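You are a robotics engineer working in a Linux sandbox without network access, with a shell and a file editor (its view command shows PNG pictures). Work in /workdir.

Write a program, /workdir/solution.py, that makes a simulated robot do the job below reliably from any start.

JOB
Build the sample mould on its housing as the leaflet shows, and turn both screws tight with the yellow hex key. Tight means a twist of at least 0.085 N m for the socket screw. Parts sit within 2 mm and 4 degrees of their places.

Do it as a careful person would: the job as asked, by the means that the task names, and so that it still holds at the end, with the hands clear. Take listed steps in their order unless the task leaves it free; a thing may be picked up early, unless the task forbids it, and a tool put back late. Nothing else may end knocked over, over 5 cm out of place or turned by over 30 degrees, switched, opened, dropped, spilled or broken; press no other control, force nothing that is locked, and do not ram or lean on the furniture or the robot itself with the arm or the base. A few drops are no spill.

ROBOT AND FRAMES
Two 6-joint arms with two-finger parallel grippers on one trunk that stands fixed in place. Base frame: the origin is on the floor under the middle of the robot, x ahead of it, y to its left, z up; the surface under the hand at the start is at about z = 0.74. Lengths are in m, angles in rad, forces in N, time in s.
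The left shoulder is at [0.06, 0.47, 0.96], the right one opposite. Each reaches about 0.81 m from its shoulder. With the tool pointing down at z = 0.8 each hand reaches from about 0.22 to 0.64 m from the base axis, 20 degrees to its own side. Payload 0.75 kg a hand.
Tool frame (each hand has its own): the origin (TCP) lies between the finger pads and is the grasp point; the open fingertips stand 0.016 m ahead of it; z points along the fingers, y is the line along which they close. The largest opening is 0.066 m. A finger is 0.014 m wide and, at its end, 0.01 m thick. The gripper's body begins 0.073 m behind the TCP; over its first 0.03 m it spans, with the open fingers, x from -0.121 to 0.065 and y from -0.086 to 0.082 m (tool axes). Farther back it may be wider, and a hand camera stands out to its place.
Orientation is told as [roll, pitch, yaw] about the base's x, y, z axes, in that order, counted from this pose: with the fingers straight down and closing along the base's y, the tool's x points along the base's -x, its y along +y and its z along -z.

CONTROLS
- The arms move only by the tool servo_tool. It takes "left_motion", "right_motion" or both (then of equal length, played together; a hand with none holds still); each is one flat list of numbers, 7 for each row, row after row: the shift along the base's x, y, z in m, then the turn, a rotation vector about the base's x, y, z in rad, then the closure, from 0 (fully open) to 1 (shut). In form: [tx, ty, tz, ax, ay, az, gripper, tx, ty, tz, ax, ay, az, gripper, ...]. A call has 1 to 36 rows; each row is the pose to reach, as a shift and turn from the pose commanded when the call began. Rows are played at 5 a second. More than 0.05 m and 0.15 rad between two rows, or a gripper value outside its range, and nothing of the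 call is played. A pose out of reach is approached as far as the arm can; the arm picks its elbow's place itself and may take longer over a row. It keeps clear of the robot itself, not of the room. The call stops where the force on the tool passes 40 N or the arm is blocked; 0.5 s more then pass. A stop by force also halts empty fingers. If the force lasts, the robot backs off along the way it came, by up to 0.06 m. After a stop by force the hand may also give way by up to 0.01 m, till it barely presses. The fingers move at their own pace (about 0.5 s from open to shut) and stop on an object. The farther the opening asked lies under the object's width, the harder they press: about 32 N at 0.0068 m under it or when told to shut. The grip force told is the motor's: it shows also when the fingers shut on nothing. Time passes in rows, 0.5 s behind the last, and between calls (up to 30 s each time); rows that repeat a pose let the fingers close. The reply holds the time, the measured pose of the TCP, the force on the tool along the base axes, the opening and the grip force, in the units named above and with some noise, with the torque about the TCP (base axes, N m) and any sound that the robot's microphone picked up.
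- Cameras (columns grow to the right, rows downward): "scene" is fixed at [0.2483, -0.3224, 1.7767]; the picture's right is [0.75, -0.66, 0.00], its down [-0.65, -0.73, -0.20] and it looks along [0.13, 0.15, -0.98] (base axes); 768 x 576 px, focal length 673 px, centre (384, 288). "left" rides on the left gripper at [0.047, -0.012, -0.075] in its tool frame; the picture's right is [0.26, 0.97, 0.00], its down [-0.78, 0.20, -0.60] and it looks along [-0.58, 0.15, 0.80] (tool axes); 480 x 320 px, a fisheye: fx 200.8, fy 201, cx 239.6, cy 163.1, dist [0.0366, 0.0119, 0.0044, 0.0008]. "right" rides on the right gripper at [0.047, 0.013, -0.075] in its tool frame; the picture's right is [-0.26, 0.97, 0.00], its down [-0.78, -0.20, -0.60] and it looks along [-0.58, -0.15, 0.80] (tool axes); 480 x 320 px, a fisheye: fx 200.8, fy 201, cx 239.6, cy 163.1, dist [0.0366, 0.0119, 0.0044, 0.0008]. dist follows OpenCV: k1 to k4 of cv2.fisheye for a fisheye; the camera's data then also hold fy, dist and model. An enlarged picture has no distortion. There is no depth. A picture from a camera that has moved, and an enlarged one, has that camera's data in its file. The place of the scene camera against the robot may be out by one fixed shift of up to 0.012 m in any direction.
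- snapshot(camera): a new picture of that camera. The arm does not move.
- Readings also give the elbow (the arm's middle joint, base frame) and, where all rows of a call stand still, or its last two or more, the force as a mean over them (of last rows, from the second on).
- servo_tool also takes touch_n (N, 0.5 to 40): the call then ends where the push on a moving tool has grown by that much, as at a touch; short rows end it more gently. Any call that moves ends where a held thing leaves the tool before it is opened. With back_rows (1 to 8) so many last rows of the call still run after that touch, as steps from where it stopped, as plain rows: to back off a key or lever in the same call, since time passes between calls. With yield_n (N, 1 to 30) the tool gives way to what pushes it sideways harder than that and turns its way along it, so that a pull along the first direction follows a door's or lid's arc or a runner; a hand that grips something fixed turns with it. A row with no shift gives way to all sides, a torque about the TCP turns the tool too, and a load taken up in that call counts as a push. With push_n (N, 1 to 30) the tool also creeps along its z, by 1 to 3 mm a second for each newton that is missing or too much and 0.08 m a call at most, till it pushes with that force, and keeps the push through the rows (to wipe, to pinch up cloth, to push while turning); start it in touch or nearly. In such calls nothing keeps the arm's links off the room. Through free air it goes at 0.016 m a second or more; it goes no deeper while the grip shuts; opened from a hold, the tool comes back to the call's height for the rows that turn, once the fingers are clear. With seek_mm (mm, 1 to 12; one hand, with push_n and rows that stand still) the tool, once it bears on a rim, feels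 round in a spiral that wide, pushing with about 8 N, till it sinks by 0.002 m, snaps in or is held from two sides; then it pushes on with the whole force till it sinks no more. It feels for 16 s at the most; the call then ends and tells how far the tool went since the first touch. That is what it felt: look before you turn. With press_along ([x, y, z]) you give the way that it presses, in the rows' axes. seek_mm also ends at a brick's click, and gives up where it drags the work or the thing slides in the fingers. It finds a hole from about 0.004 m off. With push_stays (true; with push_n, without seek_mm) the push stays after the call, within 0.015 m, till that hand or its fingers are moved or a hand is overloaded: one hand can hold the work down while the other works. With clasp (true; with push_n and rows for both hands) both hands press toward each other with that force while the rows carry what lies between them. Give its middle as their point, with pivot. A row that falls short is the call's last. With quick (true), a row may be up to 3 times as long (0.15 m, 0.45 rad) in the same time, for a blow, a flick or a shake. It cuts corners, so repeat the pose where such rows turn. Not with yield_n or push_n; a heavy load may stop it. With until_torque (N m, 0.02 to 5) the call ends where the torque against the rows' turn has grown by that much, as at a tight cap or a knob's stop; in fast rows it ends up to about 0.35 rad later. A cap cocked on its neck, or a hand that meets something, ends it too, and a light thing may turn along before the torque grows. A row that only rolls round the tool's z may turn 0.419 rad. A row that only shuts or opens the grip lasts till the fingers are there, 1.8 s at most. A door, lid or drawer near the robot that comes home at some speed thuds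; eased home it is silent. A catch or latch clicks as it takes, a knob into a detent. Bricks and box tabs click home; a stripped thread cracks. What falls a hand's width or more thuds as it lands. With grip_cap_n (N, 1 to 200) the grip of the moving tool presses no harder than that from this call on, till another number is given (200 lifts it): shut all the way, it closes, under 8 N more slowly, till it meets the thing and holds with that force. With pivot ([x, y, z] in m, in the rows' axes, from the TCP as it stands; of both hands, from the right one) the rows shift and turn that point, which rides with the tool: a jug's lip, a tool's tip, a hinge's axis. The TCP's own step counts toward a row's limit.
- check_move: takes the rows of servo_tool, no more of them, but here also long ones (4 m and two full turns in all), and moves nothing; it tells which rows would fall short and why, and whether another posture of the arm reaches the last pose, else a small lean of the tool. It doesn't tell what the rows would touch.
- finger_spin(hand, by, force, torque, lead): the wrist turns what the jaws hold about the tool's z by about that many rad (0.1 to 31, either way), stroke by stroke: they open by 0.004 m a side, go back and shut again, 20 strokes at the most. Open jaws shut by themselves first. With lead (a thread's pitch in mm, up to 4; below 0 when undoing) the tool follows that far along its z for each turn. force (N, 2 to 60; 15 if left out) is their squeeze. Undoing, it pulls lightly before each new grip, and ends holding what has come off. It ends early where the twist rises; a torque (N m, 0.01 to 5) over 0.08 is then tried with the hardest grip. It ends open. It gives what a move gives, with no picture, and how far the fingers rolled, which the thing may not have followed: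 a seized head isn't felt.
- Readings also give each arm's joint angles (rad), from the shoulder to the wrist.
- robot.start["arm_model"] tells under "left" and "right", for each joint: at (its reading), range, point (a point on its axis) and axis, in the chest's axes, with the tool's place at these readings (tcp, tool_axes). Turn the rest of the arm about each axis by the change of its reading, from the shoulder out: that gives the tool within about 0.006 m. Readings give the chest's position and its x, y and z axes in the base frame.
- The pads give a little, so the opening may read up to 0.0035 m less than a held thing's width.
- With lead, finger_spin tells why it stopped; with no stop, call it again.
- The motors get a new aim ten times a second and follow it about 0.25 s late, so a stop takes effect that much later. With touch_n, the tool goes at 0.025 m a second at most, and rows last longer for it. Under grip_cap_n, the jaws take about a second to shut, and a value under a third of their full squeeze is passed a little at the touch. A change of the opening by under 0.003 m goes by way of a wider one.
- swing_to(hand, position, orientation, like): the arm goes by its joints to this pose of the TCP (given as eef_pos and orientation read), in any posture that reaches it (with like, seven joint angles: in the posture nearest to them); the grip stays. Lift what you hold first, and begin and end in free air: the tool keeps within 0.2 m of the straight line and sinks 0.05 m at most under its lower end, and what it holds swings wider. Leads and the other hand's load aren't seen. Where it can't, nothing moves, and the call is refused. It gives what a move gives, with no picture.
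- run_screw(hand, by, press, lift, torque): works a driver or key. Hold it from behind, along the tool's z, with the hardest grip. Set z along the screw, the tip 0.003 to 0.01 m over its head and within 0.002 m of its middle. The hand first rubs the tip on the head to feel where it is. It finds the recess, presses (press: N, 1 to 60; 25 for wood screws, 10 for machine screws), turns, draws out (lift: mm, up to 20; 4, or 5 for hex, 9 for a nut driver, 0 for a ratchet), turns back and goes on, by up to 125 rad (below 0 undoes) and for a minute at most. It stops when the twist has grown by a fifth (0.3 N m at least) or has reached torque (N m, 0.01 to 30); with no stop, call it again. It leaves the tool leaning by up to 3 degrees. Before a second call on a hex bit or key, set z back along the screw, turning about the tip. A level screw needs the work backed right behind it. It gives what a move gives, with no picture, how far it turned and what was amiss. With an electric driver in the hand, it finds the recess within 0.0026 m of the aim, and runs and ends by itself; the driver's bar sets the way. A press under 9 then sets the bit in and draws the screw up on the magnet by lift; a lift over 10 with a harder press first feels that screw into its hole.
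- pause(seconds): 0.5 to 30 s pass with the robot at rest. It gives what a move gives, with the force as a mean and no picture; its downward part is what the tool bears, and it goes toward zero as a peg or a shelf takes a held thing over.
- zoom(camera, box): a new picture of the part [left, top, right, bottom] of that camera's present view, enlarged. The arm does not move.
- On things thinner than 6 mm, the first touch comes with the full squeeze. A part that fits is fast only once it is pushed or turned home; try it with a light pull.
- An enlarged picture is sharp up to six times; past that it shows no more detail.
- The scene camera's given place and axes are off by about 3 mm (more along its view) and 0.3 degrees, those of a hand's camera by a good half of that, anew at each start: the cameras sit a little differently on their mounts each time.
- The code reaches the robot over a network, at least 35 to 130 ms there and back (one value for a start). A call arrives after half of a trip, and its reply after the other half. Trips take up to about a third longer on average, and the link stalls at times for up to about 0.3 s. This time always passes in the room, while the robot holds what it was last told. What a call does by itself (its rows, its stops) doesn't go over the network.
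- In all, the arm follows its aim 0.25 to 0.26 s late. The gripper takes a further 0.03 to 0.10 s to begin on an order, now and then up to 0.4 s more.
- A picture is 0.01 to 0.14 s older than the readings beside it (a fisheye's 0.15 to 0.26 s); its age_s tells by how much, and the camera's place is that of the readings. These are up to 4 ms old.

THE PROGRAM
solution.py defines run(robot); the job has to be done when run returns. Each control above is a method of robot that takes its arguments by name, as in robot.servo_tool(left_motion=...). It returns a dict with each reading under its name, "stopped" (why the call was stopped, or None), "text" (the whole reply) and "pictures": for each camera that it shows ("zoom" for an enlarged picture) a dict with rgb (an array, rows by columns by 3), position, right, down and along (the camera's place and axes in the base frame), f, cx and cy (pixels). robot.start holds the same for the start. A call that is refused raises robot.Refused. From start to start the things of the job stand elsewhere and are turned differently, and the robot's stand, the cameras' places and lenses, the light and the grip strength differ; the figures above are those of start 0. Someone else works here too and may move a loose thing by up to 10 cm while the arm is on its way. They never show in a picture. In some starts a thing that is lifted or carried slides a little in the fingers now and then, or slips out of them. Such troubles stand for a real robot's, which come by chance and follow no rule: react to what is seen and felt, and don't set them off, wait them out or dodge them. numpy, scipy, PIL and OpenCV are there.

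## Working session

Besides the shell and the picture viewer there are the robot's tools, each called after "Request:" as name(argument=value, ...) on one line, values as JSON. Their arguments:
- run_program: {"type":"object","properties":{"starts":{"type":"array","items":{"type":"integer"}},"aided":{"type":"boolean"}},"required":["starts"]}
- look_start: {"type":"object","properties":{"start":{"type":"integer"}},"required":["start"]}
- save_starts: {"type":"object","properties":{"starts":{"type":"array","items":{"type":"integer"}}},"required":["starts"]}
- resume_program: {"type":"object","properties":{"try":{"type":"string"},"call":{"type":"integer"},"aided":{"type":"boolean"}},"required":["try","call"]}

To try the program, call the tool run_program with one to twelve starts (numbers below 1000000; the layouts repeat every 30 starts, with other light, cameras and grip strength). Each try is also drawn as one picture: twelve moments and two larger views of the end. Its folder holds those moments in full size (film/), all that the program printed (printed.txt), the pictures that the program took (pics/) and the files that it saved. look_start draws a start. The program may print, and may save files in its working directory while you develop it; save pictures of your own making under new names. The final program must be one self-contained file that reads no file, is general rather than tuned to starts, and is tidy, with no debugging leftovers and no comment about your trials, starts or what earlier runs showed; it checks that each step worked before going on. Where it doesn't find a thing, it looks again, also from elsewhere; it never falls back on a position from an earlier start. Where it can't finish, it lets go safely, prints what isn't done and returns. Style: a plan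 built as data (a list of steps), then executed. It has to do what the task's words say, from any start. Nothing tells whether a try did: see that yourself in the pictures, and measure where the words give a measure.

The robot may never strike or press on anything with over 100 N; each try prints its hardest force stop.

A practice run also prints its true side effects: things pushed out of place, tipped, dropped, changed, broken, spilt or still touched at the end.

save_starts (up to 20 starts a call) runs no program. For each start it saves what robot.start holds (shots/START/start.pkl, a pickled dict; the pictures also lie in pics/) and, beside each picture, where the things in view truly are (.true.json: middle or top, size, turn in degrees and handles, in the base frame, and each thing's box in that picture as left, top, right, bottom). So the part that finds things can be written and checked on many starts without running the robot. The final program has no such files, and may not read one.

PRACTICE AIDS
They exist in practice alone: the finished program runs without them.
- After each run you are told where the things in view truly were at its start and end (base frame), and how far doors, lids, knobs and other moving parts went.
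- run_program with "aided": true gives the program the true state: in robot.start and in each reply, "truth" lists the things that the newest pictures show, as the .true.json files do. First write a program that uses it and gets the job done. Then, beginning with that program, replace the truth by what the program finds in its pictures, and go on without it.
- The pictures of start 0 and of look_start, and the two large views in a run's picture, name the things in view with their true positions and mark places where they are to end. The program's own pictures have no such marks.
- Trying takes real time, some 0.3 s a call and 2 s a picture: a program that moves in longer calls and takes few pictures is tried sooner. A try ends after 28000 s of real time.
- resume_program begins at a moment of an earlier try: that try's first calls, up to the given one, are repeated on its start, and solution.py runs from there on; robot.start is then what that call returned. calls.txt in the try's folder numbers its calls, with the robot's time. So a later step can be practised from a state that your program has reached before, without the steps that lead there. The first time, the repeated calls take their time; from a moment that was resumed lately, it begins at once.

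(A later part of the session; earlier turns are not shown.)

```bash
cd /workdir; cat src/k_build.py src/w_plan.py
```

```text
# ---------------------------------------------------------------- building

# A part's place in the housing's axes, and the heights of its foot at which it meets something on its way; in mm.
Seat = namedtuple('Seat', 'kind x z gates within')
SEATED = spread_of((0.4, 0.4, 0.15), (0.3, 0.3, 0.6))
DROPPED_IN = spread_of((0.6, 0.6, 1.2), (1.2, 1.2, 0.8))


class Builder(Handler):
    """Sets parts into the mould."""

    def seat_station(self, seat, thing):
        T = self.housing.world @ pose(np.array([seat.x, 0, seat.z]) * MM)
        lift = (seat.gates[0] - seat.z + 14) * MM
        return Station(self.arms, seat.kind, T, self.obstacles([thing], 0), lift, (7, 4), lifted=False, weight=2)

    def fetch(self, seat):
        """Take up a part for this seat, by way of the table if need be; return it and its last hop."""
        for _ in range(7):
            things = [thing for thing in self.loose() if thing.kind == seat.kind]
            if not things:
                raise Trouble(f'no {seat.kind} is to be seen')
            chains = [(thing, self.chain_to(thing, self.seat_station(seat, thing)))
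                      for thing in things if not self.burdens(thing)]
            chains = [(thing, chain) for thing, chain in chains if chain]
            if not chains:
                self.make_way(things[0])
                continue
            thing, chain = min(chains, key=lambda option: len(option[1]))
            self.pick(thing, chain[0])
            if len(chain) == 1:
                return thing, chain[0]
            self.put(thing, chain[0])
        raise Trouble(f'the {seat.kind} does not come within reach')

    def base_of(self, seat):
        return self.all_of('key stand')[0] if seat.kind == 'key' else self.housing

    def post_helper(self, arm, marks, poses):
        """Let the other hand look on, out of the way of these poses."""
        postures = [arm.q] + [q for q in map(arm.joints_for, poses) if q is not None]
        T = self.vantage(arm.other, marks, [body for q in postures for body in arm.bodies(q, loaded=False)])
        if T is not None and T is not arm.other.T:
            rows = self.free_route(arm.other, arm.other.joints_for(T))
            if rows is not None:
                self.go(arm.other, rows)

    def watch(self, arm, things, points, sure):
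        """Measure things with every camera that sees these points."""
        arm.other.rest()
        views = [self.hand_view(arm, points)]
        if in_sight(self.scene.world[:3, 3], points, [], self.screens()).mean() > 0.3:
            views.append(self.scene_view(points))
        if np.abs(arm.other.fisheye(points).mean(0) / arm.other.lens[2] - 0.5).max() < 0.35:
            views.append(self.hand_view(arm.other, points))
        if arm.held:
            self.check_hold(arm.held, views)
        if not self.study(views, things, sure):
            raise Trouble(f'the {sure[0].kind} is not seen where it should be')

    def watch_seat(self, arm, thing, seat):
        base = self.base_of(seat)
        around = box_corners((seat.x - 35, seat.x + 35), (-27, 27), (seat.gates[0] - 15, seat.gates[0] + 5))
        points = np.vstack([thing.corners, carry(base.world, around * MM)])
        self.watch(arm, [t for t in self.things if t is thing or base in t.lineage()], points, [thing])

    def mount(self, seat):
        thing, hop = self.fetch(seat)
        place = pose(np.array([seat.x, 0, seat.z]) * MM)
        goal = place @ inv(hop.give.station.T) @ hop.give.T @ inv(hop.take.T) @ hop.take.station.T
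        insertion = Insertion(self, hop, seat, goal)
        insertion.approach()
        for _ in range(3):
            insertion.run()
            self.release(hop.arm, hop, self.housing, place, DROPPED_IN)
            if self.seated(hop.arm, thing, seat, place):
                return
            hop = hop._replace(take=hop.give)
            self.take_hold(thing, hop)
            insertion = Insertion(self, hop, seat, place)
            hop.arm.glide(insertion.aim(insertion.height + 2), free=False)
        raise Trouble(f'the {seat.kind} does not come to rest in its place')

    def seated(self, arm, thing, seat, place):
        """Look whether a part that was let go lies in its place."""
        try:
            self.watch_seat(arm, thing, seat)
        except Trouble:
            self.forget(thing)
            raise
        step = gap(place, thing.T)
        log('seated', seat.kind, mmdeg(step))
        if step[2] > 1.6 * MM or norm(step[3:5]) > (8 if seat.kind == 'screw' else 3) * DEG:
            return False
        thing.T = shifted(place, step[:3] * [1, 1, 0])
        self.belief.enter(thing, SEATED)
        return True


class Insertion:
    """Lowers a held thing to its goal, which is told in the axes of the housing or of the key's stand."""

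    def __init__(self, cell, hop, seat, goal):
        self.cell, self.hop, self.arm, self.thing, self.seat, self.goal = cell, hop, hop.arm, hop.arm.held, seat, goal
        self.foot = carry(inv(goal), np.array([seat.x, 0, seat.z]) * MM)
        self.base, self.aside = cell.base_of(seat), np.zeros(2)

    def aim(self, height):
        T = shifted(self.goal, np.r_[self.aside, height - self.seat.z] * MM)
        return self.base.world @ T @ inv(self.thing.T)

    @property
    def height(self):
        return carry(inv(self.base.world) @ self.thing.world, self.foot)[2] / MM

    def measure(self):
        self.cell.watch_seat(self.arm, self.thing, self.seat)
        if self.seat.kind != 'key' and self.cell.has_slid(self.arm, self.hop, 0.007, 15 * DEG):
            raise Trouble(f'the {self.thing.kind} has slid in the fingers')

    def lower(self):
        """Go down, slowly and only when well aimed at each gate, till the part stops; is it home?"""
        arm, seat, point, stalls = self.arm, self.seat, carry(self.thing.T, self.foot), 0
        for count in range(50):
            height = self.height
            gates = [gate for gate in seat.gates if gate < height + 2]
            ahead = height - max(gates + [seat.z])
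            astray = norm(arm.miss(self.aim(height), point)[:2]) / MM - seat.within - 0.02 * count
            log('  lower', round(height, 1), mmdeg(arm.miss(self.aim(height), point)), arm.wrench[:3], stalls)
            if height < seat.z - 0.3 or stalls > (3 if height < seat.z + 1.5 else 4):
                break
            step = min(2.5, ahead + 1 - 1.5 * astray) if gates and ahead > 0.5 and not stalls else 2.5 + 1.5 * stalls
            if ahead > 7 and not stalls:
                arm.step_to(arm.joints_for(self.aim(height - min(ahead - 4, 9))), free=False)
            else:
                dither = 0.8 * MM * heading(2.4 * count) * (stalls > 0 and height > seat.z + 2)
                arm.creep(shifted(self.aim(height - step), dither), point)
            stalls = stalls + 1 if step > (2 if ahead > 1 else 1) and height - self.height < 0.3 else 0
        return self.height < seat.z + 2.8

    def approach(self):
        arm, seat = self.arm, self.seat
        self.cell.travel(arm, self.aim(seat.gates[0] + 14))
        corners = SHAPES[seat.kind].corners
        half = np.abs(corners[corners[:, 2] < 0.03, :2]).max(0) / MM + 2
        marks = box_corners(seat.x + half[0] * np.array([-1, 0, 1]), (-half[1], half[1]), (seat.gates[0] + 2,))
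        self.cell.post_helper(arm, carry(self.base.world, marks * MM), [self.aim(seat.z)])
        self.measure()
        arm.glide(self.aim(seat.gates[0] + 3.5), 0.006)

    def run(self):
        for attempt in range(12):
            self.measure()
            if self.lower():
                return
            log(' STUCK', self.height)
            self.aside = 0.45 * np.sqrt(attempt) * heading(2.4 * attempt)[:2]
            self.arm.glide(self.aim(self.height + 3.5), free=False)
        raise Trouble(f'the {self.thing.kind} does not go in')


# ---------------------------------------------------------------- the plan

Step = namedtuple('Step', 'title action arguments')
GOES = 5

PLAN = [
    Step('survey the table', Fitter.survey, ()),
    Step('get to know the left arm', Fitter.calibrate, ('left',)),
    Step('get to know the right arm', Fitter.calibrate, ('right',)),
    Step('find every part', Fitter.take_stock, ()),
    Step('mount the ejector plate', Fitter.mount, (Seat('ejector plate', 0, 16, (104,), 0.8),)),
    Step('stand the first ejector pin', Fitter.mount, (Seat('pin', -13, 20.5, (26,), 0.2),)),
    Step('stand the second ejector pin', Fitter.mount, (Seat('pin', 13, 20.5, (26,), 0.2),)),
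    Step('mount the retainer plate', Fitter.mount, (Seat('retainer plate', 0, 26, (104, 91), 0.8),)),
    Step('mount the first return spring', Fitter.mount, (Seat('spring', -38, 36, (104,), 0.8),)),
    Step('mount the second return spring', Fitter.mount, (Seat('spring', 38, 36, (104,), 0.8),)),
    Step('mount the core plate', Fitter.mount, (Seat('core plate', 0, 66, (104, 91), 0.8),)),
    Step('set the core insert in', Fitter.mount, (Seat('insert', 0, 78, (91, 86), 0.3),)),
    Step('mount the cavity plate', Fitter.mount, (Seat('cavity plate', 0, 86, (104, 94), 0.8),)),
    Step('set the sprue bush in', Fitter.mount, (Seat('bush', 0, 94.5, (106,), 0.2),)),
    Step('set the first screw in', Fitter.mount, (Seat('screw', -18, 106, (113.7,), 0.3),)),
    Step('set the second screw in', Fitter.mount, (Seat('screw', 18, 106, (113.7,), 0.3),)),
    Step('tighten the first screw', Fitter.tighten, (0,)),
    Step('tighten the second screw', Fitter.tighten, (1,)),
    Step('put the key back', Fitter.return_key, ()),
    Step('take the hands away', Fitter.clear_hands, ()),
]


def carry_out(fitter, step):
    """Try a step; after trouble, free the hands, find the things anew and try again. Did it work?"""
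    for go in range(GOES):
        try:
            if go:
                fitter.clear_hands()
                fitter.survey()
                if fitter.ground:
                    fitter.take_stock()
            step.action(fitter, *step.arguments)
            return True
        except (Trouble, fitter.robot.Refused) as trouble:
            print(f'Trouble at "{step.title}": {trouble}')
    return False


def run(robot):
    fitter = Fitter(robot)
    for number, step in enumerate(PLAN):
        if not carry_out(fitter, step):
            with suppress(Trouble, robot.Refused):
                fitter.clear_hands()
            print('Not done:', '; '.join(left.title for left in PLAN[number:]))
            return
    print('The mould is built and both screws are tight.')
```

```bash
cd /workdir; cat src/h_grips.py src/d_things.py
```

```text
# ---------------------------------------------------------------- choosing grips

# Two faces to press on: their heading, distance, half length and heights, and how low the fingertips may end.
Pinch = namedtuple('Pinch', 'turn width half heights lows')
Grip = namedtuple('Grip', 'T width cost')
Hop = namedtuple('Hop', 'arm width take give')
Stop = namedtuple('Stop', 'station T tool opening')

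PINCHES = {
    'ejector plate': [Pinch(0, 50, 50, (0, 10), (2,))],
    'retainer plate': [Pinch(0, 50, 50, (0, 10), (2,))],
    'core plate': [Pinch(0, 50, 70, (0, 20), (4, 10))],
    'cavity plate': [Pinch(0, 50, 70, (0, 20), (4, 10))],
    'insert': [Pinch(0, 32, 23, (0, 16), (3, 9.5)), Pinch(90, 46, 16, (0, 16), (3,))],
    'bush': [Pinch(0, 26, 27, (11.5, 19.2), (13,)), Pinch(90, 54, 13, (11.5, 19.2), (9, 13))],
    'pin': [Pinch(0, 6, 0, (5, 71), (14, 24, 34, 46))],
    'spring': [Pinch(0, 19.6, 0, (0, 29), (4, 11))],
    'screw': [Pinch(0, 10, 0, (14, 20), (10, 12.5))],
    'key': [Pinch(0, 16, 35, (88, 104), ())],
}
PAD_POINTS = np.array([(x, 0, z) for x in range(-5, 8) for z in range(-5, 16)]) * MM
FINGERTIP = np.array([2, 0, 15]) * MM
HOP_COST = 5.0
HEAVY = ('core plate', 'cavity plate')
HEAVY_REACH = 0.635


@lru_cache(None)
def grips_of(kind):
    """The tool's poses against a part that hold it well, each with a cost."""
    if kind == 'key':
        return [Grip(tool_pose(UP * 0.096, 0, tilt * DEG) @ pose(-UP * 0.003), 0.016, 0) for tilt in range(0, 80, 10)]
    grips, part = {}, Obstacles([(SHAPES[kind], np.eye(4))], -1)
    for pinch, tilt in product(PINCHES[kind], np.arange(-60, 91, 10) * DEG):
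        offsets = [x for x in (0, -12, 12, -24, 24) if abs(x) <= pinch.half / 2]
        for low, offset, depth in product(pinch.lows, offsets, (4,) if pinch.half else (11, 5, 1, -2)):
            tip = np.array([offset + depth * np.sin(tilt), 0, low + 7 * abs(np.sin(tilt)) + 1]) * MM
            T = tool_pose(tip, 0, tilt) @ pose(-FINGERTIP)
            x, _, z = carry(T, PAD_POINTS).T / MM
            touch = (np.abs(x) <= max(pinch.half, 1)) & (z >= pinch.heights[0]) & (z <= pinch.heights[1])
            T = flat((0, 0, 0), pinch.turn * DEG) @ T
            hand = hand_shape(round(pinch.width) + 6, 1)
            if touch.sum() > 3 and part.room([(hand, T)], 0.003) > 0.0022:
                lever = np.hypot(x[touch].std(), z[touch].std())
                cost = (2.5 / lever) ** 2 + (x[touch].mean() / 12) ** 2 + (low / 40) ** 2 * (kind == 'pin')
                grips[tuple(np.round(T / (2 * MM)).ravel())] = Grip(T, pinch.width * MM, cost)
    return list(grips.values())


@lru_cache(None)
def rakes_of(kind, quarter, skew):
    """The tool's poses with both fingertips behind one side of a plate, square to it but for the skew."""
    rakes, part = [], Obstacles([(SHAPES[kind], np.eye(4))], -1)
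    opening, angle = 44 if quarter % 2 else 20, quarter * np.pi / 2 + skew * DEG
    hand = hand_shape(opening, 1)
    for yaw, tilt in product((0, np.pi), np.arange(-40, 51, 10) * DEG):
        T = tool_pose((0, 0, 0), yaw + angle, tilt)
        T[2, 3] = SHAPES[kind].corners[:, 2].max() - 7 * MM - carry(T, hand.solids[1].corners)[:, 2].min()
        while part.room([(hand, T)], 0.003) < 0.003:
            T = shifted(T, heading(angle) * MM)
        rakes.append(Grip(T, opening * MM, 2 * tilt ** 2))
    return rakes


@lru_cache(None)
def spins_of(kind):
    """The turns that leave a part as it was."""
    count = 2 if PINCHES[kind][0].half else 12
    spins = [flat((0, 0, 0), 2 * np.pi * k / count) for k in range(count)]
    if kind == 'spring':
        spins += [turned(S, [0, np.pi, 0], SHAPES[kind].middle) for S in spins]
    return np.array(spins)


def strain(arm, tools):
    """How awkward these poses of the tool are for the arm; infinite where it can't take them."""
    q = arm.chain.postures(nudged(np.eye(4), -np.r_[arm.errors[6:9], 0, 0, 0]) @ tools)
    reach = (arm.chain.upper + arm.chain.fore) * np.cos((q[..., 2] - arm.chain.crook) / 2)
    room = arm.chain.room(q - arm.errors[:6])
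    cost = (np.maximum(reach - 0.52, 0) / 0.035) ** 2 + (np.maximum(0.7 - q[..., 4], 0) / 0.2) ** 2
    cost += (np.maximum(0.4 - room, 0) / 0.2) ** 2 + 6 * (room < 0.1) + (1 + tools[..., 2, 2]) * 1.5
    return np.where((reach < 0.598) & (room > 0.03) & (q[..., 4] > 0.2), cost, np.inf)


class Station:
    """A pose in which a part is taken or put, and what each grip of each arm costs there.

    The costs are hopeful at first; check() adds what the things round about have to say.
    The hand may slide along the table before it lifts. With rakes for grips, it only pushes.
    """

    def __init__(self, arms, kind, T, obstacles, lift, spares=(14, 7), extra=0.0, weight=1, lifted=True,
                 slide=0 * UP, rakes=None):
        self.arms, self.grips, self.T = arms, rakes or grips_of(kind), T
        self.obstacles, self.lift, self.spares, self.slide = obstacles, lift, spares, slide
        self.poses = T[None] if rakes else T @ spins_of(kind)
        self.tools = self.poses[:, None] @ np.array([grip.T for grip in self.grips])
        solids = hand_shape(min(66, round(PINCHES[kind][0].width) + spares[-1]), 1).solids
        fingers, body = (self.tools[..., 2, :3] @ np.vstack([solid.corners for solid in part]).T
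                         + self.tools[..., 2, 3:] - TABLE for part in (solids[:4], solids[4:]))
        above = (fingers.min(-1) > 0.8 * MM) & (body.min(-1) > 8 * MM)
        self.cost = np.full((2,) + above.shape, np.inf)
        for cost, arm in zip(self.cost, arms):
            low = self.tools[above]
            out = np.linalg.norm((low[:, :3, 3] + slide - arm.chain.shoulder)[:, :2], axis=1)
            heavy = np.where(lifted & (kind in HEAVY) & (out > HEAVY_REACH), np.inf, 0)
            cost[above] = extra + heavy + weight * np.maximum(strain(arm, low), strain(arm, pose(UP * lift) @ low))
        self.least = self.cost.min(1).ravel()
        self.stops = {}

    def room(self, arm, tool, opening, slide):
        hand, room = hand_shape(round(opening / MM), arm.sign), 0.006
        for begin, way in ((0 * UP, slide), (slide, UP * self.lift)):
            for share in np.linspace(0, 1, int(norm(way) / 0.016) + 2) if way.any() else ():
                room = self.obstacles.room([(hand, shifted(tool, begin + share * way))], room)
                if room < 1.2 * MM:
                    return room
        return room

    def check(self, choice):
        """The best way to take this arm and grip here, or None if the check has changed its cost."""
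        side, g = divmod(choice, len(self.grips))
        index = side, self.cost[side, :, g].argmin(), g
        if index in self.stops:
            return self.stops[index]
        arm, tool, width = self.arms[side], self.tools[index[1:]], self.grips[g].width
        q, options = arm.joints_for(tool), [(np.inf, 0)]
        shut = self.room(arm, tool, width - MM, self.slide)
        if shut > 1.2 * MM and q is not None and self.obstacles.room(arm.bodies(q)[1:3], 0.01) >= 0.01:
            for k, spare in enumerate(self.spares):
                opening = min(WIDEST, width + spare * MM)
                room = min(shut, self.room(arm, tool, opening, 0 * UP))
                options.append((1.5 * k + ((0.006 - room) / 0.003) ** 2 if room > 1.2 * MM else np.inf, opening))
        cost, opening = min(options)
        self.cost[index] += cost
        self.least = self.cost.min(1).ravel()
        self.stops[index] = Stop(self, self.poses[index[1]], tool, opening)
        return None

    def stop_for(self, choice):
        """The checked way to take this arm and grip here, or None if there is none."""
        stop = None
        while stop is None and np.isfinite(self.least[choice]):
            stop = self.check(choice)
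        return stop

    def best(self):
        """The lowest cost of a grip here, and its hop."""
        while True:
            costs = self.least + np.tile([grip.cost for grip in self.grips], 2)
            side, g = divmod(costs.argmin(), len(self.grips))
            if costs.min() == np.inf:
                return np.inf, None
            stop = self.check(costs.argmin())
            if stop:
                return costs.min(), Hop(self.arms[side], self.grips[g].width, stop, stop)


def cheapest_chain(source, relays, goals, limit=60.0):
    """The cheapest hops from the source to a goal, by way of two relays at most; None if there are none."""
    stations = relays + goals
    gripping = np.tile([grip.cost for grip in source.grips], 2) + HOP_COST
    for _ in range(4000):
        least = np.array([station.least for station in stations])
        holding, layers, best = source.least + gripping, [], (limit, None, None)
        for hop in range(3 if relays else 1):
            choices = (holding + least).argmin(1)
            arrived = (holding + least).min(1)
            goal = len(relays) + arrived[len(relays):].argmin()
            best = min(best, (arrived[goal], hop, goal), key=lambda option: option[0])
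            leaving = (arrived[:, None] + least + gripping)[:max(len(relays), 1)]
            layers.append((choices, leaving.argmin(0)))
            holding = leaving.min(0)
        _, last, end = best
        if last is None:
            return None
        chain = []
        for hop in range(last, -1, -1):
            choice = layers[hop][0][end]
            begin = layers[hop - 1][1][choice] if hop else None
            side, g = divmod(choice, len(source.grips))
            chain.insert(0, Hop(source.arms[side], source.grips[g].width,
                                (stations[begin] if hop else source).check(choice), stations[end].check(choice)))
            end = begin
        if all(hop.take and hop.give for hop in chain):
            return chain
    return None


class Thing(Node):
    def __init__(self, kind, T):
        super().__init__(T, shape=SHAPES[kind])
        self.kind, self.fixed = kind, kind in FURNITURE

    @property
    def middle(self):
        return carry(self.world, self.shape.middle)

    @property
    def corners(self):
        return carry(self.world, self.shape.corners)


class Obstacles:
    """Bodies to keep clear of, and the table."""

    def __init__(self, bodies, table=TABLE):
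        self.bodies, self.table = [(shape, T, inv(T)) for shape, T in bodies], table
        corners = [carry(T, shape.corners) for shape, T in bodies]
        self.low = np.array([c.min(0) for c in corners]).reshape(-1, 3)
        self.high = np.array([c.max(0) for c in corners]).reshape(-1, 3)

    def room(self, bodies, within):
        """How near these bodies come to an obstacle, up to a limit."""
        for shape, T in bodies:
            corners, back = carry(T, shape.corners), inv(T)
            low, high = corners.min(0), corners.max(0)
            within = min(within, low[2] - self.table)
            reach = max(within, 0)
            for k in np.flatnonzero(((self.low < high + reach) & (self.high > low - reach)).all(1)):
                other, place, other_back = self.bodies[k]
                within = min(within, other.distance(carry(other_back @ T, shape.skeleton), reach),
                             shape.distance(carry(back @ place, other.skeleton), reach))
        return within
```

```bash
cd /workdir; cat src/f_arm.py src/y_dev.py
```

```text
# ---------------------------------------------------------------- the arms

WIDEST = 0.066
ERROR_SIZES = np.r_[np.array([0.7, 0.7, 0.7, 1.0, 3.0, 3.0]) * DEG, np.ones(3) * 8 * MM]
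WOBBLE = np.r_[np.ones(3) * 1.0 * MM, np.ones(3) * 0.3 * DEG]
JITTER = np.r_[np.ones(3) * 0.1 * MM, np.ones(3) * 0.05 * DEG]
AIM_WEIGHTS = np.array([1, 1, 0.4, 0.025, 0.025, 0.025])
SAG = np.array([0, 50, 22, 75, 40, 0]) * 1e-3
GIVE = np.array([9, 4.6, 4, 12.5, 11.3, 50]) * 1e-3
STICKING = np.array([3, 10, 10.5, 3.5, 5, 4]) * 1e-3
JOINT_COSTS = np.array([0.1, 0.05, 0.05, 0.14, 0.14, 0.03])
CREEP_SHARES = np.array([0.85, 0.8, 0.7, 0.6, 0.6, 0.6])
CREEP_STEPS = np.array([0.5, 1.2, 1.65, 2, 2, 2]) * 1e-3


class Trouble(Exception):
    """A step went wrong in a way that another go may mend."""


class Stopped(Trouble):
    """The robot ended a move early."""


class Arm(Node):
    """One arm; the node is the pose where its tool truly is.

    The errors are the offsets of the six joints, the shift of the arm's base, and a rest that
    changes with the posture. The joints stick and sag, so each one is commanded beyond its aim.
    """

    def __init__(self, robot, side, belief):
        super().__init__(np.eye(4))
        self.robot, self.side, self.belief = robot, side, belief
        self.sign = 1 if side == 'left' else -1
        self.chain = Chain(robot.start['arm_model'][side], np.array(robot.start['chest position']))
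        self.errors = np.zeros(15)
        self.learnt, self.urge, self.restless = np.zeros((2, 6)), np.zeros(6), False
        self.opening, self.held, self.gripped, self.other = WIDEST, None, 0.0, None
        self.press, self.hop = 0.0, None
        self.q = self.command = np.array(robot.start[side + '_joint angles'])[Chain.REAL]
        belief.enter(self, np.diag(np.r_[ERROR_SIZES, WOBBLE] ** 2))
        self.sense(robot.start)
        picture = robot.start['pictures'][side]
        self.camera = Node(inv(self.T) @ camera_pose(picture), self)
        self.lens = picture['f'], np.array([picture['cx'], picture['cy']]), np.array(picture['rgb'].shape[1::-1])
        belief.enter(self.camera, spread_of((2, 2, 3), 0.2))

    def true_pose(self, q):
        return nudged(shifted(self.chain.fk(q + self.errors[:6]), self.errors[6:9]), self.errors[9:])

    def joints_for(self, T):
        """The joint readings at which the tool is truly at this pose, or None."""
        q = self.chain.ik(shifted(nudged(T, -self.errors[9:]), -self.errors[6:9]))
        return None if q is None else q - self.errors[:6]

    def sensitivity(self):
        G = np.c_[self.chain.jacobian(self.q + self.errors[:6]), np.eye(6)[:, :3], np.eye(6)]
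        return block_diag(self.T[:3, :3].T, self.T[:3, :3].T) @ G

    def correct(self, step):
        self.errors += step
        self.T = self.true_pose(self.q)

    def sense(self, reply):
        axes = Rotation.from_euler('xyz', reply[self.side + '_orientation']).as_matrix() @ TOOL_DOWN
        coarse = np.array(reply[self.side + '_joint angles'])[Chain.REAL]
        q = self.chain.ik(pose(reply[self.side + '_eef_pos'], axes))
        q = coarse if q is None or np.abs(q - coarse).max() > 0.1 else q
        kept = np.exp(-norm(q - self.q) / 0.6)
        self.errors[9:] *= kept
        self.belief.fade(self, np.r_[np.ones(9), np.full(6, kept)],
                         np.diag(np.r_[np.zeros(9), WOBBLE ** 2 * (1 - kept ** 2) + JITTER ** 2]))
        self.q, self.T = q, self.true_pose(q)
        self.width = reply[self.side + '_grip_width']
        self.wrench = np.r_[reply[self.side + '_wrist_force'], reply[self.side + '_torque']]
        self.shape = hand_shape(round(self.width / MM), self.sign)

    def call(self, control, **arguments):
        reply = getattr(self.robot, control)(**arguments)
        self.sense(reply)
        self.other.sense(reply)
        self.restless, self.urge = True, np.zeros(6)
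        return reply

    def rest(self):
        """Take the strain off the joints, which would go on creeping towards their commands."""
        if self.restless:
            self.swing(self.q - self.band(self.q).mean(0))
            self.restless = False

    def bodies(self, q=None, loaded=True):
        """The shapes of the hand, of the two links and of the load, each with its pose."""
        q = self.q if q is None else q
        T, (_, points, axes) = self.true_pose(q), self.chain.frames(q)
        found = [(self.shape, T)]
        for a, b in (points[1:3], points[2:4]):
            along = unit(b - a)
            found.append((LINK_SHAPE, pose(a, np.c_[np.cross(axes[1], along), axes[1], along])))
        return found + ([(self.held.shape, T @ self.held.T)] if self.held and loaded else [])

    def band(self, q):
        """By how much each joint ends beyond its command when it turns forward (first row) and backward."""
        T, points, axes = self.chain.frames(q)
        lever, outer = (np.cross(at - points, axes)[:, 2] for at in ((T[:3, 3] + points[3]) / 2, T[:3, 3]))
        load = (WEIGHTS.get(self.held.kind, 0) if self.held else 0) - self.press
        middle = SAG * lever + GIVE * outer * load
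        half = STICKING * (1 + np.array([0, 2.3 * lever[1] + 0.16 * outer[1] * load, 0, 0, 0, 0]))
        return np.array([middle - half, middle + half]) + self.learnt

    def play(self, commands, openings=None, **stops):
        """Send joint commands as rows of poses."""
        openings = [self.opening] * len(commands) if openings is None else openings
        rows, last = [], self.command
        for command, opening in zip(commands, openings):
            step = gap(self.chain.fk(last), self.chain.fk(command))
            count = 1 + int(max(norm(step[:3]) / 0.044, norm(step[3:]) / 0.14))
            rows += [(last + (command - last) * (k + 1) / count, opening) for k in range(count)]
            last = command
        for first in range(0, len(rows), 36):
            begin = self.chain.fk(self.command)
            motion = [np.r_[gap(begin, self.chain.fk(command)), np.clip(1 - opening / WIDEST, 0, 1)]
                      for command, opening in rows[first:first + 36]]
            self.command, self.opening = rows[first:first + 36][-1]
            self.check(self.call('servo_tool', **{self.side + '_motion': np.concatenate(motion).tolist()}, **stops))

    def swing(self, command):
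        """Send one joint command. This is far more exact than a row."""
        T = self.chain.fk(command)
        try:
            reply = self.call('swing_to', hand=self.side, position=T[:3, 3].tolist(),
                              orientation=Rotation.from_matrix(T[:3, :3] @ TOOL_DOWN).as_euler('xyz').tolist(),
                              like=np.insert(command, 2, 0).tolist())
        except self.robot.Refused:
            return self.play([command])
        self.command = command
        self.check(reply)

    @property
    def emptied(self):
        return self.held is not None and self.width < self.gripped - 1.8 * MM

    def check(self, reply):
        if reply['stopped']:
            self.command = self.q
            self.learnt[:] = 0
        if self.emptied:
            raise Trouble(f'the {self.held.kind} has left the {self.side} hand')
        if reply['stopped']:
            raise Stopped(f'the {self.side} hand was stopped: {reply["stopped"]}')

    def commands_for(self, path):
        """The commands that give these joint readings, and which way each joint turns last (or 0)."""
        lag, anchor, ways, commands = self.q - self.command, self.q, np.zeros(6), []
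        for q in path:
            turning = np.abs(q - anchor) > 0.3e-3
            ways = np.where(turning, np.sign(q - anchor), ways)
            anchor = np.where(turning, q, anchor)
            command = q - np.where(ways == 0, lag, np.where(ways > 0, *self.band(q)))
            command[2] = max(command[2], self.chain.crook + 0.08)
            commands.append(command)
        return commands, ways

    def follow(self, path, **stops):
        """Go through these joint readings, one to a row."""
        self.learnt *= 0.5
        self.play(self.commands_for(path)[0], **stops)

    def step_to(self, q, free=True):
        """One short move. In free air, learn from where the joints end."""
        before = self.q
        (command,), ways = self.commands_for([q])
        slack = command - (q - before) - self.command
        if np.abs(q - before).max() > 8e-3 and np.abs(slack).max() > 12e-3:
            self.swing(self.command + 0.85 * slack)
        self.swing(command)
        if free:
            stuck = (self.q - before) * ways < np.minimum(0.3 * np.abs(q - before), 1.5e-3)
            news = (self.q - q) * np.abs(ways) - stuck * ways * 0.05 * np.ptp(self.band(q), axis=0)
            self.learnt += np.where(ways > 0, [news, 0.3 * news], [0.3 * news, news])
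            self.learnt = np.clip(self.learnt, -0.02, 0.02)

    def line_to(self, T, stride):
        """The joint readings along a straight line, so many metres apart."""
        step = gap(self.T, T)
        count = 1 + int(max(norm(step[:3]) / stride, norm(step[3:]) / (4 * stride)))
        path = [self.joints_for(between(self.T, T, (k + 1) / count)) for k in range(count)]
        if any(q is None for q in path) or np.abs(np.diff([self.q] + path, axis=0)).max() > 1.5:
            raise Trouble(f'the {self.side} hand cannot reach that far')
        return path

    def glide(self, T, stride=0.025, free=True):
        for q in self.line_to(T, stride):
            self.step_to(q, free)

    def miss(self, T, point):
        return np.r_[carry(T, point) - carry(self.T, point), gap(self.T, T)[3:]]

    def creep(self, T, point):
        """One step of a slow servo that brings a point of the tool to its place in this pose."""
        A = self.chain.jacobian(self.q + self.errors[:6], point) * AIM_WEIGHTS[:, None]
        step = np.linalg.solve(A.T @ A + np.diag(JOINT_COSTS ** 2), A.T @ (self.miss(T, point) * AIM_WEIGHTS))
        urge = np.clip(np.where(step * self.urge > 0, self.urge + 0.28 * step, 1e-6 * step), -0.012, 0.012)
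        band = self.band(self.q)
        lead = CREEP_SHARES * np.ptp(band, axis=0) / 2 * np.clip(step / CREEP_STEPS, -1, 1)
        self.swing(self.q - band.mean(0) + lead + 0.52 * step + urge)
        self.urge = urge

    def settle(self, T, point, sideways, height, tries=8):
        """Creep till the point is within so many mm of its place."""
        for _ in range(tries):
            miss = self.miss(T, point) / MM
            if norm(miss[:2]) < sideways and abs(miss[2]) < height:
                return
            self.creep(T, point)

    def grip(self, opening, pace=0.008):
        """Open or shut the fingers, by so many metres a row."""
        self.rest()
        count = int(np.clip(abs(opening - self.width) / pace, 1, 8))
        self.play([self.command] * (count + 2), list(np.linspace(self.width, opening, count + 1)[1:]) + [opening] * 2)
        return self.width

    def fisheye(self, points, T=None):
        """Where points lie in the hand camera's picture."""
        f, centre, _ = self.lens
        local = carry(inv((self.T if T is None else T) @ self.camera.T), points)
        aside = np.linalg.norm(local[:, :2], axis=1, keepdims=True) + 1e-9
        angle = np.arctan2(aside, local[:, 2:])
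        return centre + f * angle * (1 + 0.04 * angle ** 2) * local[:, :2] / aside


import pickle, time, os, sys, traceback
LOGF = open('log.txt', 'w')
CALLS = [0]
NOW = [0.0]
def mmdeg(g): return np.round(np.r_[g[:3] / MM, g[3:] / DEG], 2)
np.set_printoptions(precision=4, suppress=True, linewidth=200)
def log(*a):
    print(f'[{CALLS[0]} {NOW[0]:.0f}s]', *a, file=LOGF, flush=True)
class Spy:
    def __init__(s, robot):
        s.r = robot; s.start = robot.start; s.Refused = robot.Refused; s.truth = robot.start.get('truth')
    def __getattr__(s, n):
        f = getattr(s.r, n)
        def g(**k):
            r = f(**k); CALLS[0] += 1; NOW[0] = r.get('time') or NOW[0]; s.last = r
            if r.get('truth'): s.truth = r['truth']
            if r.get('stopped'): log('STOPPED', n, r['stopped'])
            for line in r.get('text', '').split('\n'):
                if any(w in line for w in ('sound', 'heard', 'short', 'reach')): log('NOTE', line[:200])
            return r
        return g
def overlay(view, things, blockers=()):
    im = np.ascontiguousarray(view.rgb.astype(np.uint8))
    for t in things:
        tr = Trace(view, t, list(dict.fromkeys(list(things) + list(blockers))), [], 5)
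        for p in tr.pixels: cv2.circle(im, tuple(np.round(p * 16).astype(int).tolist()), 10, (255, 0, 255), -1, cv2.LINE_AA, 4)
    return im
os.makedirs('ov', exist_ok=True)
_zoom = Cell.zoom
def zoom(s, camera, *a):
    v = _zoom(s, camera, *a); v.tag = f'{CALLS[0]:04d}_{camera[0]}'; v.shown = []
    return v
Cell.zoom = zoom
_run = Fit.run
def frun(s, *a, **k):
    t0 = time.process_time(); _run(s, *a, **k)
    if all(hasattr(v, 'tag') for v in s.views) and not QUIET[0]:
        off = s.offset().reshape(-1, 6)
        log('fit', [v.tag for v in s.views], f'Q={s.quality():.2f} cpu={time.process_time() - t0:.1f}',
            ' '.join(f"{getattr(t, 'kind', '?')[:7]}:{s.quality([t]):.2f}/{s.seen.get(t, 0)}" for t in s.things if s.seen.get(t, 0)),
            '|', ' '.join(f"{getattr(n, 'kind', getattr(n, 'side', 'cam'))[:7]}{np.round(mmdeg(o), 1).tolist()}" for n, o in zip(s.free, off) if np.abs(mmdeg(o)).max() > 0.5))
        for v in s.views:
            v.shown = list(dict.fromkeys(v.shown + s.things))
            cv2.imwrite(f'ov/{v.tag}.jpg', overlay(v, v.shown, s.blockers)[..., ::-1], [1, 88])
    return s
QUIET = [False]
Fit.run = frun
NAMES = {'ejector plate': 'ejector plate', 'retainer plate': 'retainer plate', 'core plate': 'core plate', 'core insert': 'insert',
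         'cavity plate': 'cavity plate', 'sprue bush': 'bush', 'ejector pin': 'pin', 'return spring': 'spring', 'socket screw': 'screw'}
def from_truth(cell, tr=None):
    tr = tr or cell.robot.start['truth']
    pin = max((t['centre'] for t in tr if t['name'] == 'ejector pin'), key=lambda c: c[1]); o = np.array([pin[0], pin[1], TABLE])
    for kind, d in (('housing', (.17, -.205)), ('pin rack', (0, -.055)), ('screw rack', (-.015, -.475)), ('key stand', (.09, -.585))):
        cell.add(kind, flat(o + [*d, 0], -90 * DEG), spread_of((1, 1, .05), (.02, .02, .3)) if kind != 'screw rack' else spread_of((8, 8, .05), (.02, .02, .3)))
    cell.add('key', flat([0, 0, .004], 0), spread_of((1, 1, .1), (1, 1, 2))).parent = cell.all_of('key stand')[0]
    cell.add('leaflet', flat(o + [.46, -.205, 0], -90 * DEG), spread_of(1, 1)).fixed = True
    for t in tr:
        if t['name'] in NAMES:
            cell.add(NAMES[t['name']], flat([*t['centre'][:2], t['foot_top_z'][0]], t['yaw'] * DEG), spread_of((1, 1, .05), (.1, .1, 1)))
    cell.take_stock() if not cell.missing() else cell.ground.extend(t.corners for t in cell.things)
class _Pk(pickle.Pickler):
    def persistent_id(s, o):
        if isinstance(o, Spy): return ('robot', 0)
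        if isinstance(o, type) and globals().get(o.__name__) is o: return ('cls', o.__name__)
        if isinstance(o, Shape):
            for k, v in SHAPES.items():
                if v is o: return ('shape', k)
            return ('none', 0)
        if isinstance(o, View): return ('none', 0)
def checkpoint(cell, name, extra=None):
    with open(f'ck_{name}.pkl', 'wb') as f: _Pk(f).dump((cell, CALLS[0], extra))
    log('CHECKPOINT', name, CALLS[0])
def restore(path, robot):
    class U(pickle.Unpickler):
        def persistent_load(s, p):
            return {'robot': lambda: robot, 'cls': lambda: globals()[p[1]], 'shape': lambda: SHAPES[p[1]], 'none': lambda: None}[p[0]]()
    cell, CALLS[0], extra = U(open(path, 'rb')).load()
    for arm in cell.arms: arm.shape = hand_shape(round(arm.width / MM), arm.sign)
    return cell, extra
def describe(chain):
    if not chain: return 'none'
    def one(s): return f"{np.round(s.T[:2, 3], 2).tolist()} dir{np.round(s.tool[:3, 2], 2).tolist()} op{s.opening / MM:.0f}"
    return ' ; '.join(f"{h.arm.side}{' SLIDE' + str(np.round(h.take.station.slide[:2], 2)) if h.take.station.slide.any() else ''} G{np.round((inv(h.take.T) @ h.take.tool)[:3, 3] / MM).tolist()} {one(h.take)} -> {one(h.give)}" for h in chain)
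_chain_to = Handler.chain_to
def chain_to(s, thing, goals):
    t0 = time.process_time(); c = _chain_to(s, thing, goals); log('chain', thing.kind, f'cpu={time.process_time() - t0:.1f}', describe(c)); return c
Handler.chain_to = chain_to
_grip = Arm.grip
def grip(s, *a):
    T = s.T; w = _grip(s, *a); log('grip', s.side, round(a[0] / MM, 1), '->', round(w / MM, 1), mmdeg(gap(T, s.T))); return w
Arm.grip = grip

def refind(cell, kind):
    for arm in cell.arms: cell.park(arm)
    cell.robot.snapshot(camera='scene')
    for t in cell.robot.truth:
        if NAMES.get(t['name']) == kind and all(norm(x.middle[:2] - t['centre'][:2]) > .004 for x in cell.all_of(kind)):
            x = max((x for x in cell.all_of(kind) if x.parent is None), key=lambda x: min(norm(x.middle[:2] - u['centre'][:2]) for u in cell.robot.truth if NAMES.get(u['name']) == kind))
            x.T = flat([*t['centre'][:2], t['foot_top_z'][0]], t['yaw'] * DEG); cell.belief.enter(x, ON_TABLE); log('refound', kind, t['centre'])
REC = []
_call = Arm.call
def call(s, control, **k):
    q0, t0 = s.q, NOW[0]; r = _call(s, control, **k)
    REC.append(dict(n=CALLS[0], side=s.side, control=control, q0=q0, q=s.q, dt=NOW[0] - t0, wrench=s.wrench, held=getattr(s.held, 'kind', None), stopped=r['stopped'], cmd=s.command))
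    return r
Arm.call = call
_check = Arm.check
def check(s, r):
    REC[-1]['cmd'] = s.command; _check(s, r)
Arm.check = check
def dump(): pickle.dump(REC, open('rec.pkl', 'wb'))

def tr(cell,name='socket screw'):
    return [(t['centre'],t['yaw'],t['foot_top_z']) for t in cell.robot.truth or [] if t['name']==name]
def state(s,*a):
    L=inv(s.cell.housing.world)@s.key.world
    log(*a,'tip',np.round(s.tip,2),'yaw',round(s.angle/DEG,1),'lean',np.round(L[:2,2]/DEG,1),'lag',np.round((s.arm.q-s.arm.command)*1e3,1),'w',s.arm.wrench,'width',s.arm.width,'left',round(s.turns_left*360))
    if a[0]=='measured' and s.cell.robot.truth: log('   truth',tr(s.cell))
Driving.state=state

_carry_out, _main, _print = carry_out, run, print
def print(*a, **k):
    if not k: log('PRINT', *a)
    _print(*a, **k)
def carry_out(fitter, step):
    log('#####', step.title, f'cpu={time.process_time():.0f}')
    ok = _carry_out(fitter, step); checkpoint(fitter, str([s.title for s in PLAN].index(step.title))); dump(); return ok
def run(robot):
    _main(Spy(robot)); log('END', f'cpu={time.process_time():.0f}'); _print(f'calls {CALLS[0]} time {NOW[0]:.0f} cpu {time.process_time():.0f}')
_scan = Surveyor.scan
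def scan(s):
    v = _scan(s); cv2.imwrite(f'ov/{CALLS[0]:04d}_scan.jpg', v.rgb[..., ::-1], [1, 90]); return v
Surveyor.scan = scan
```

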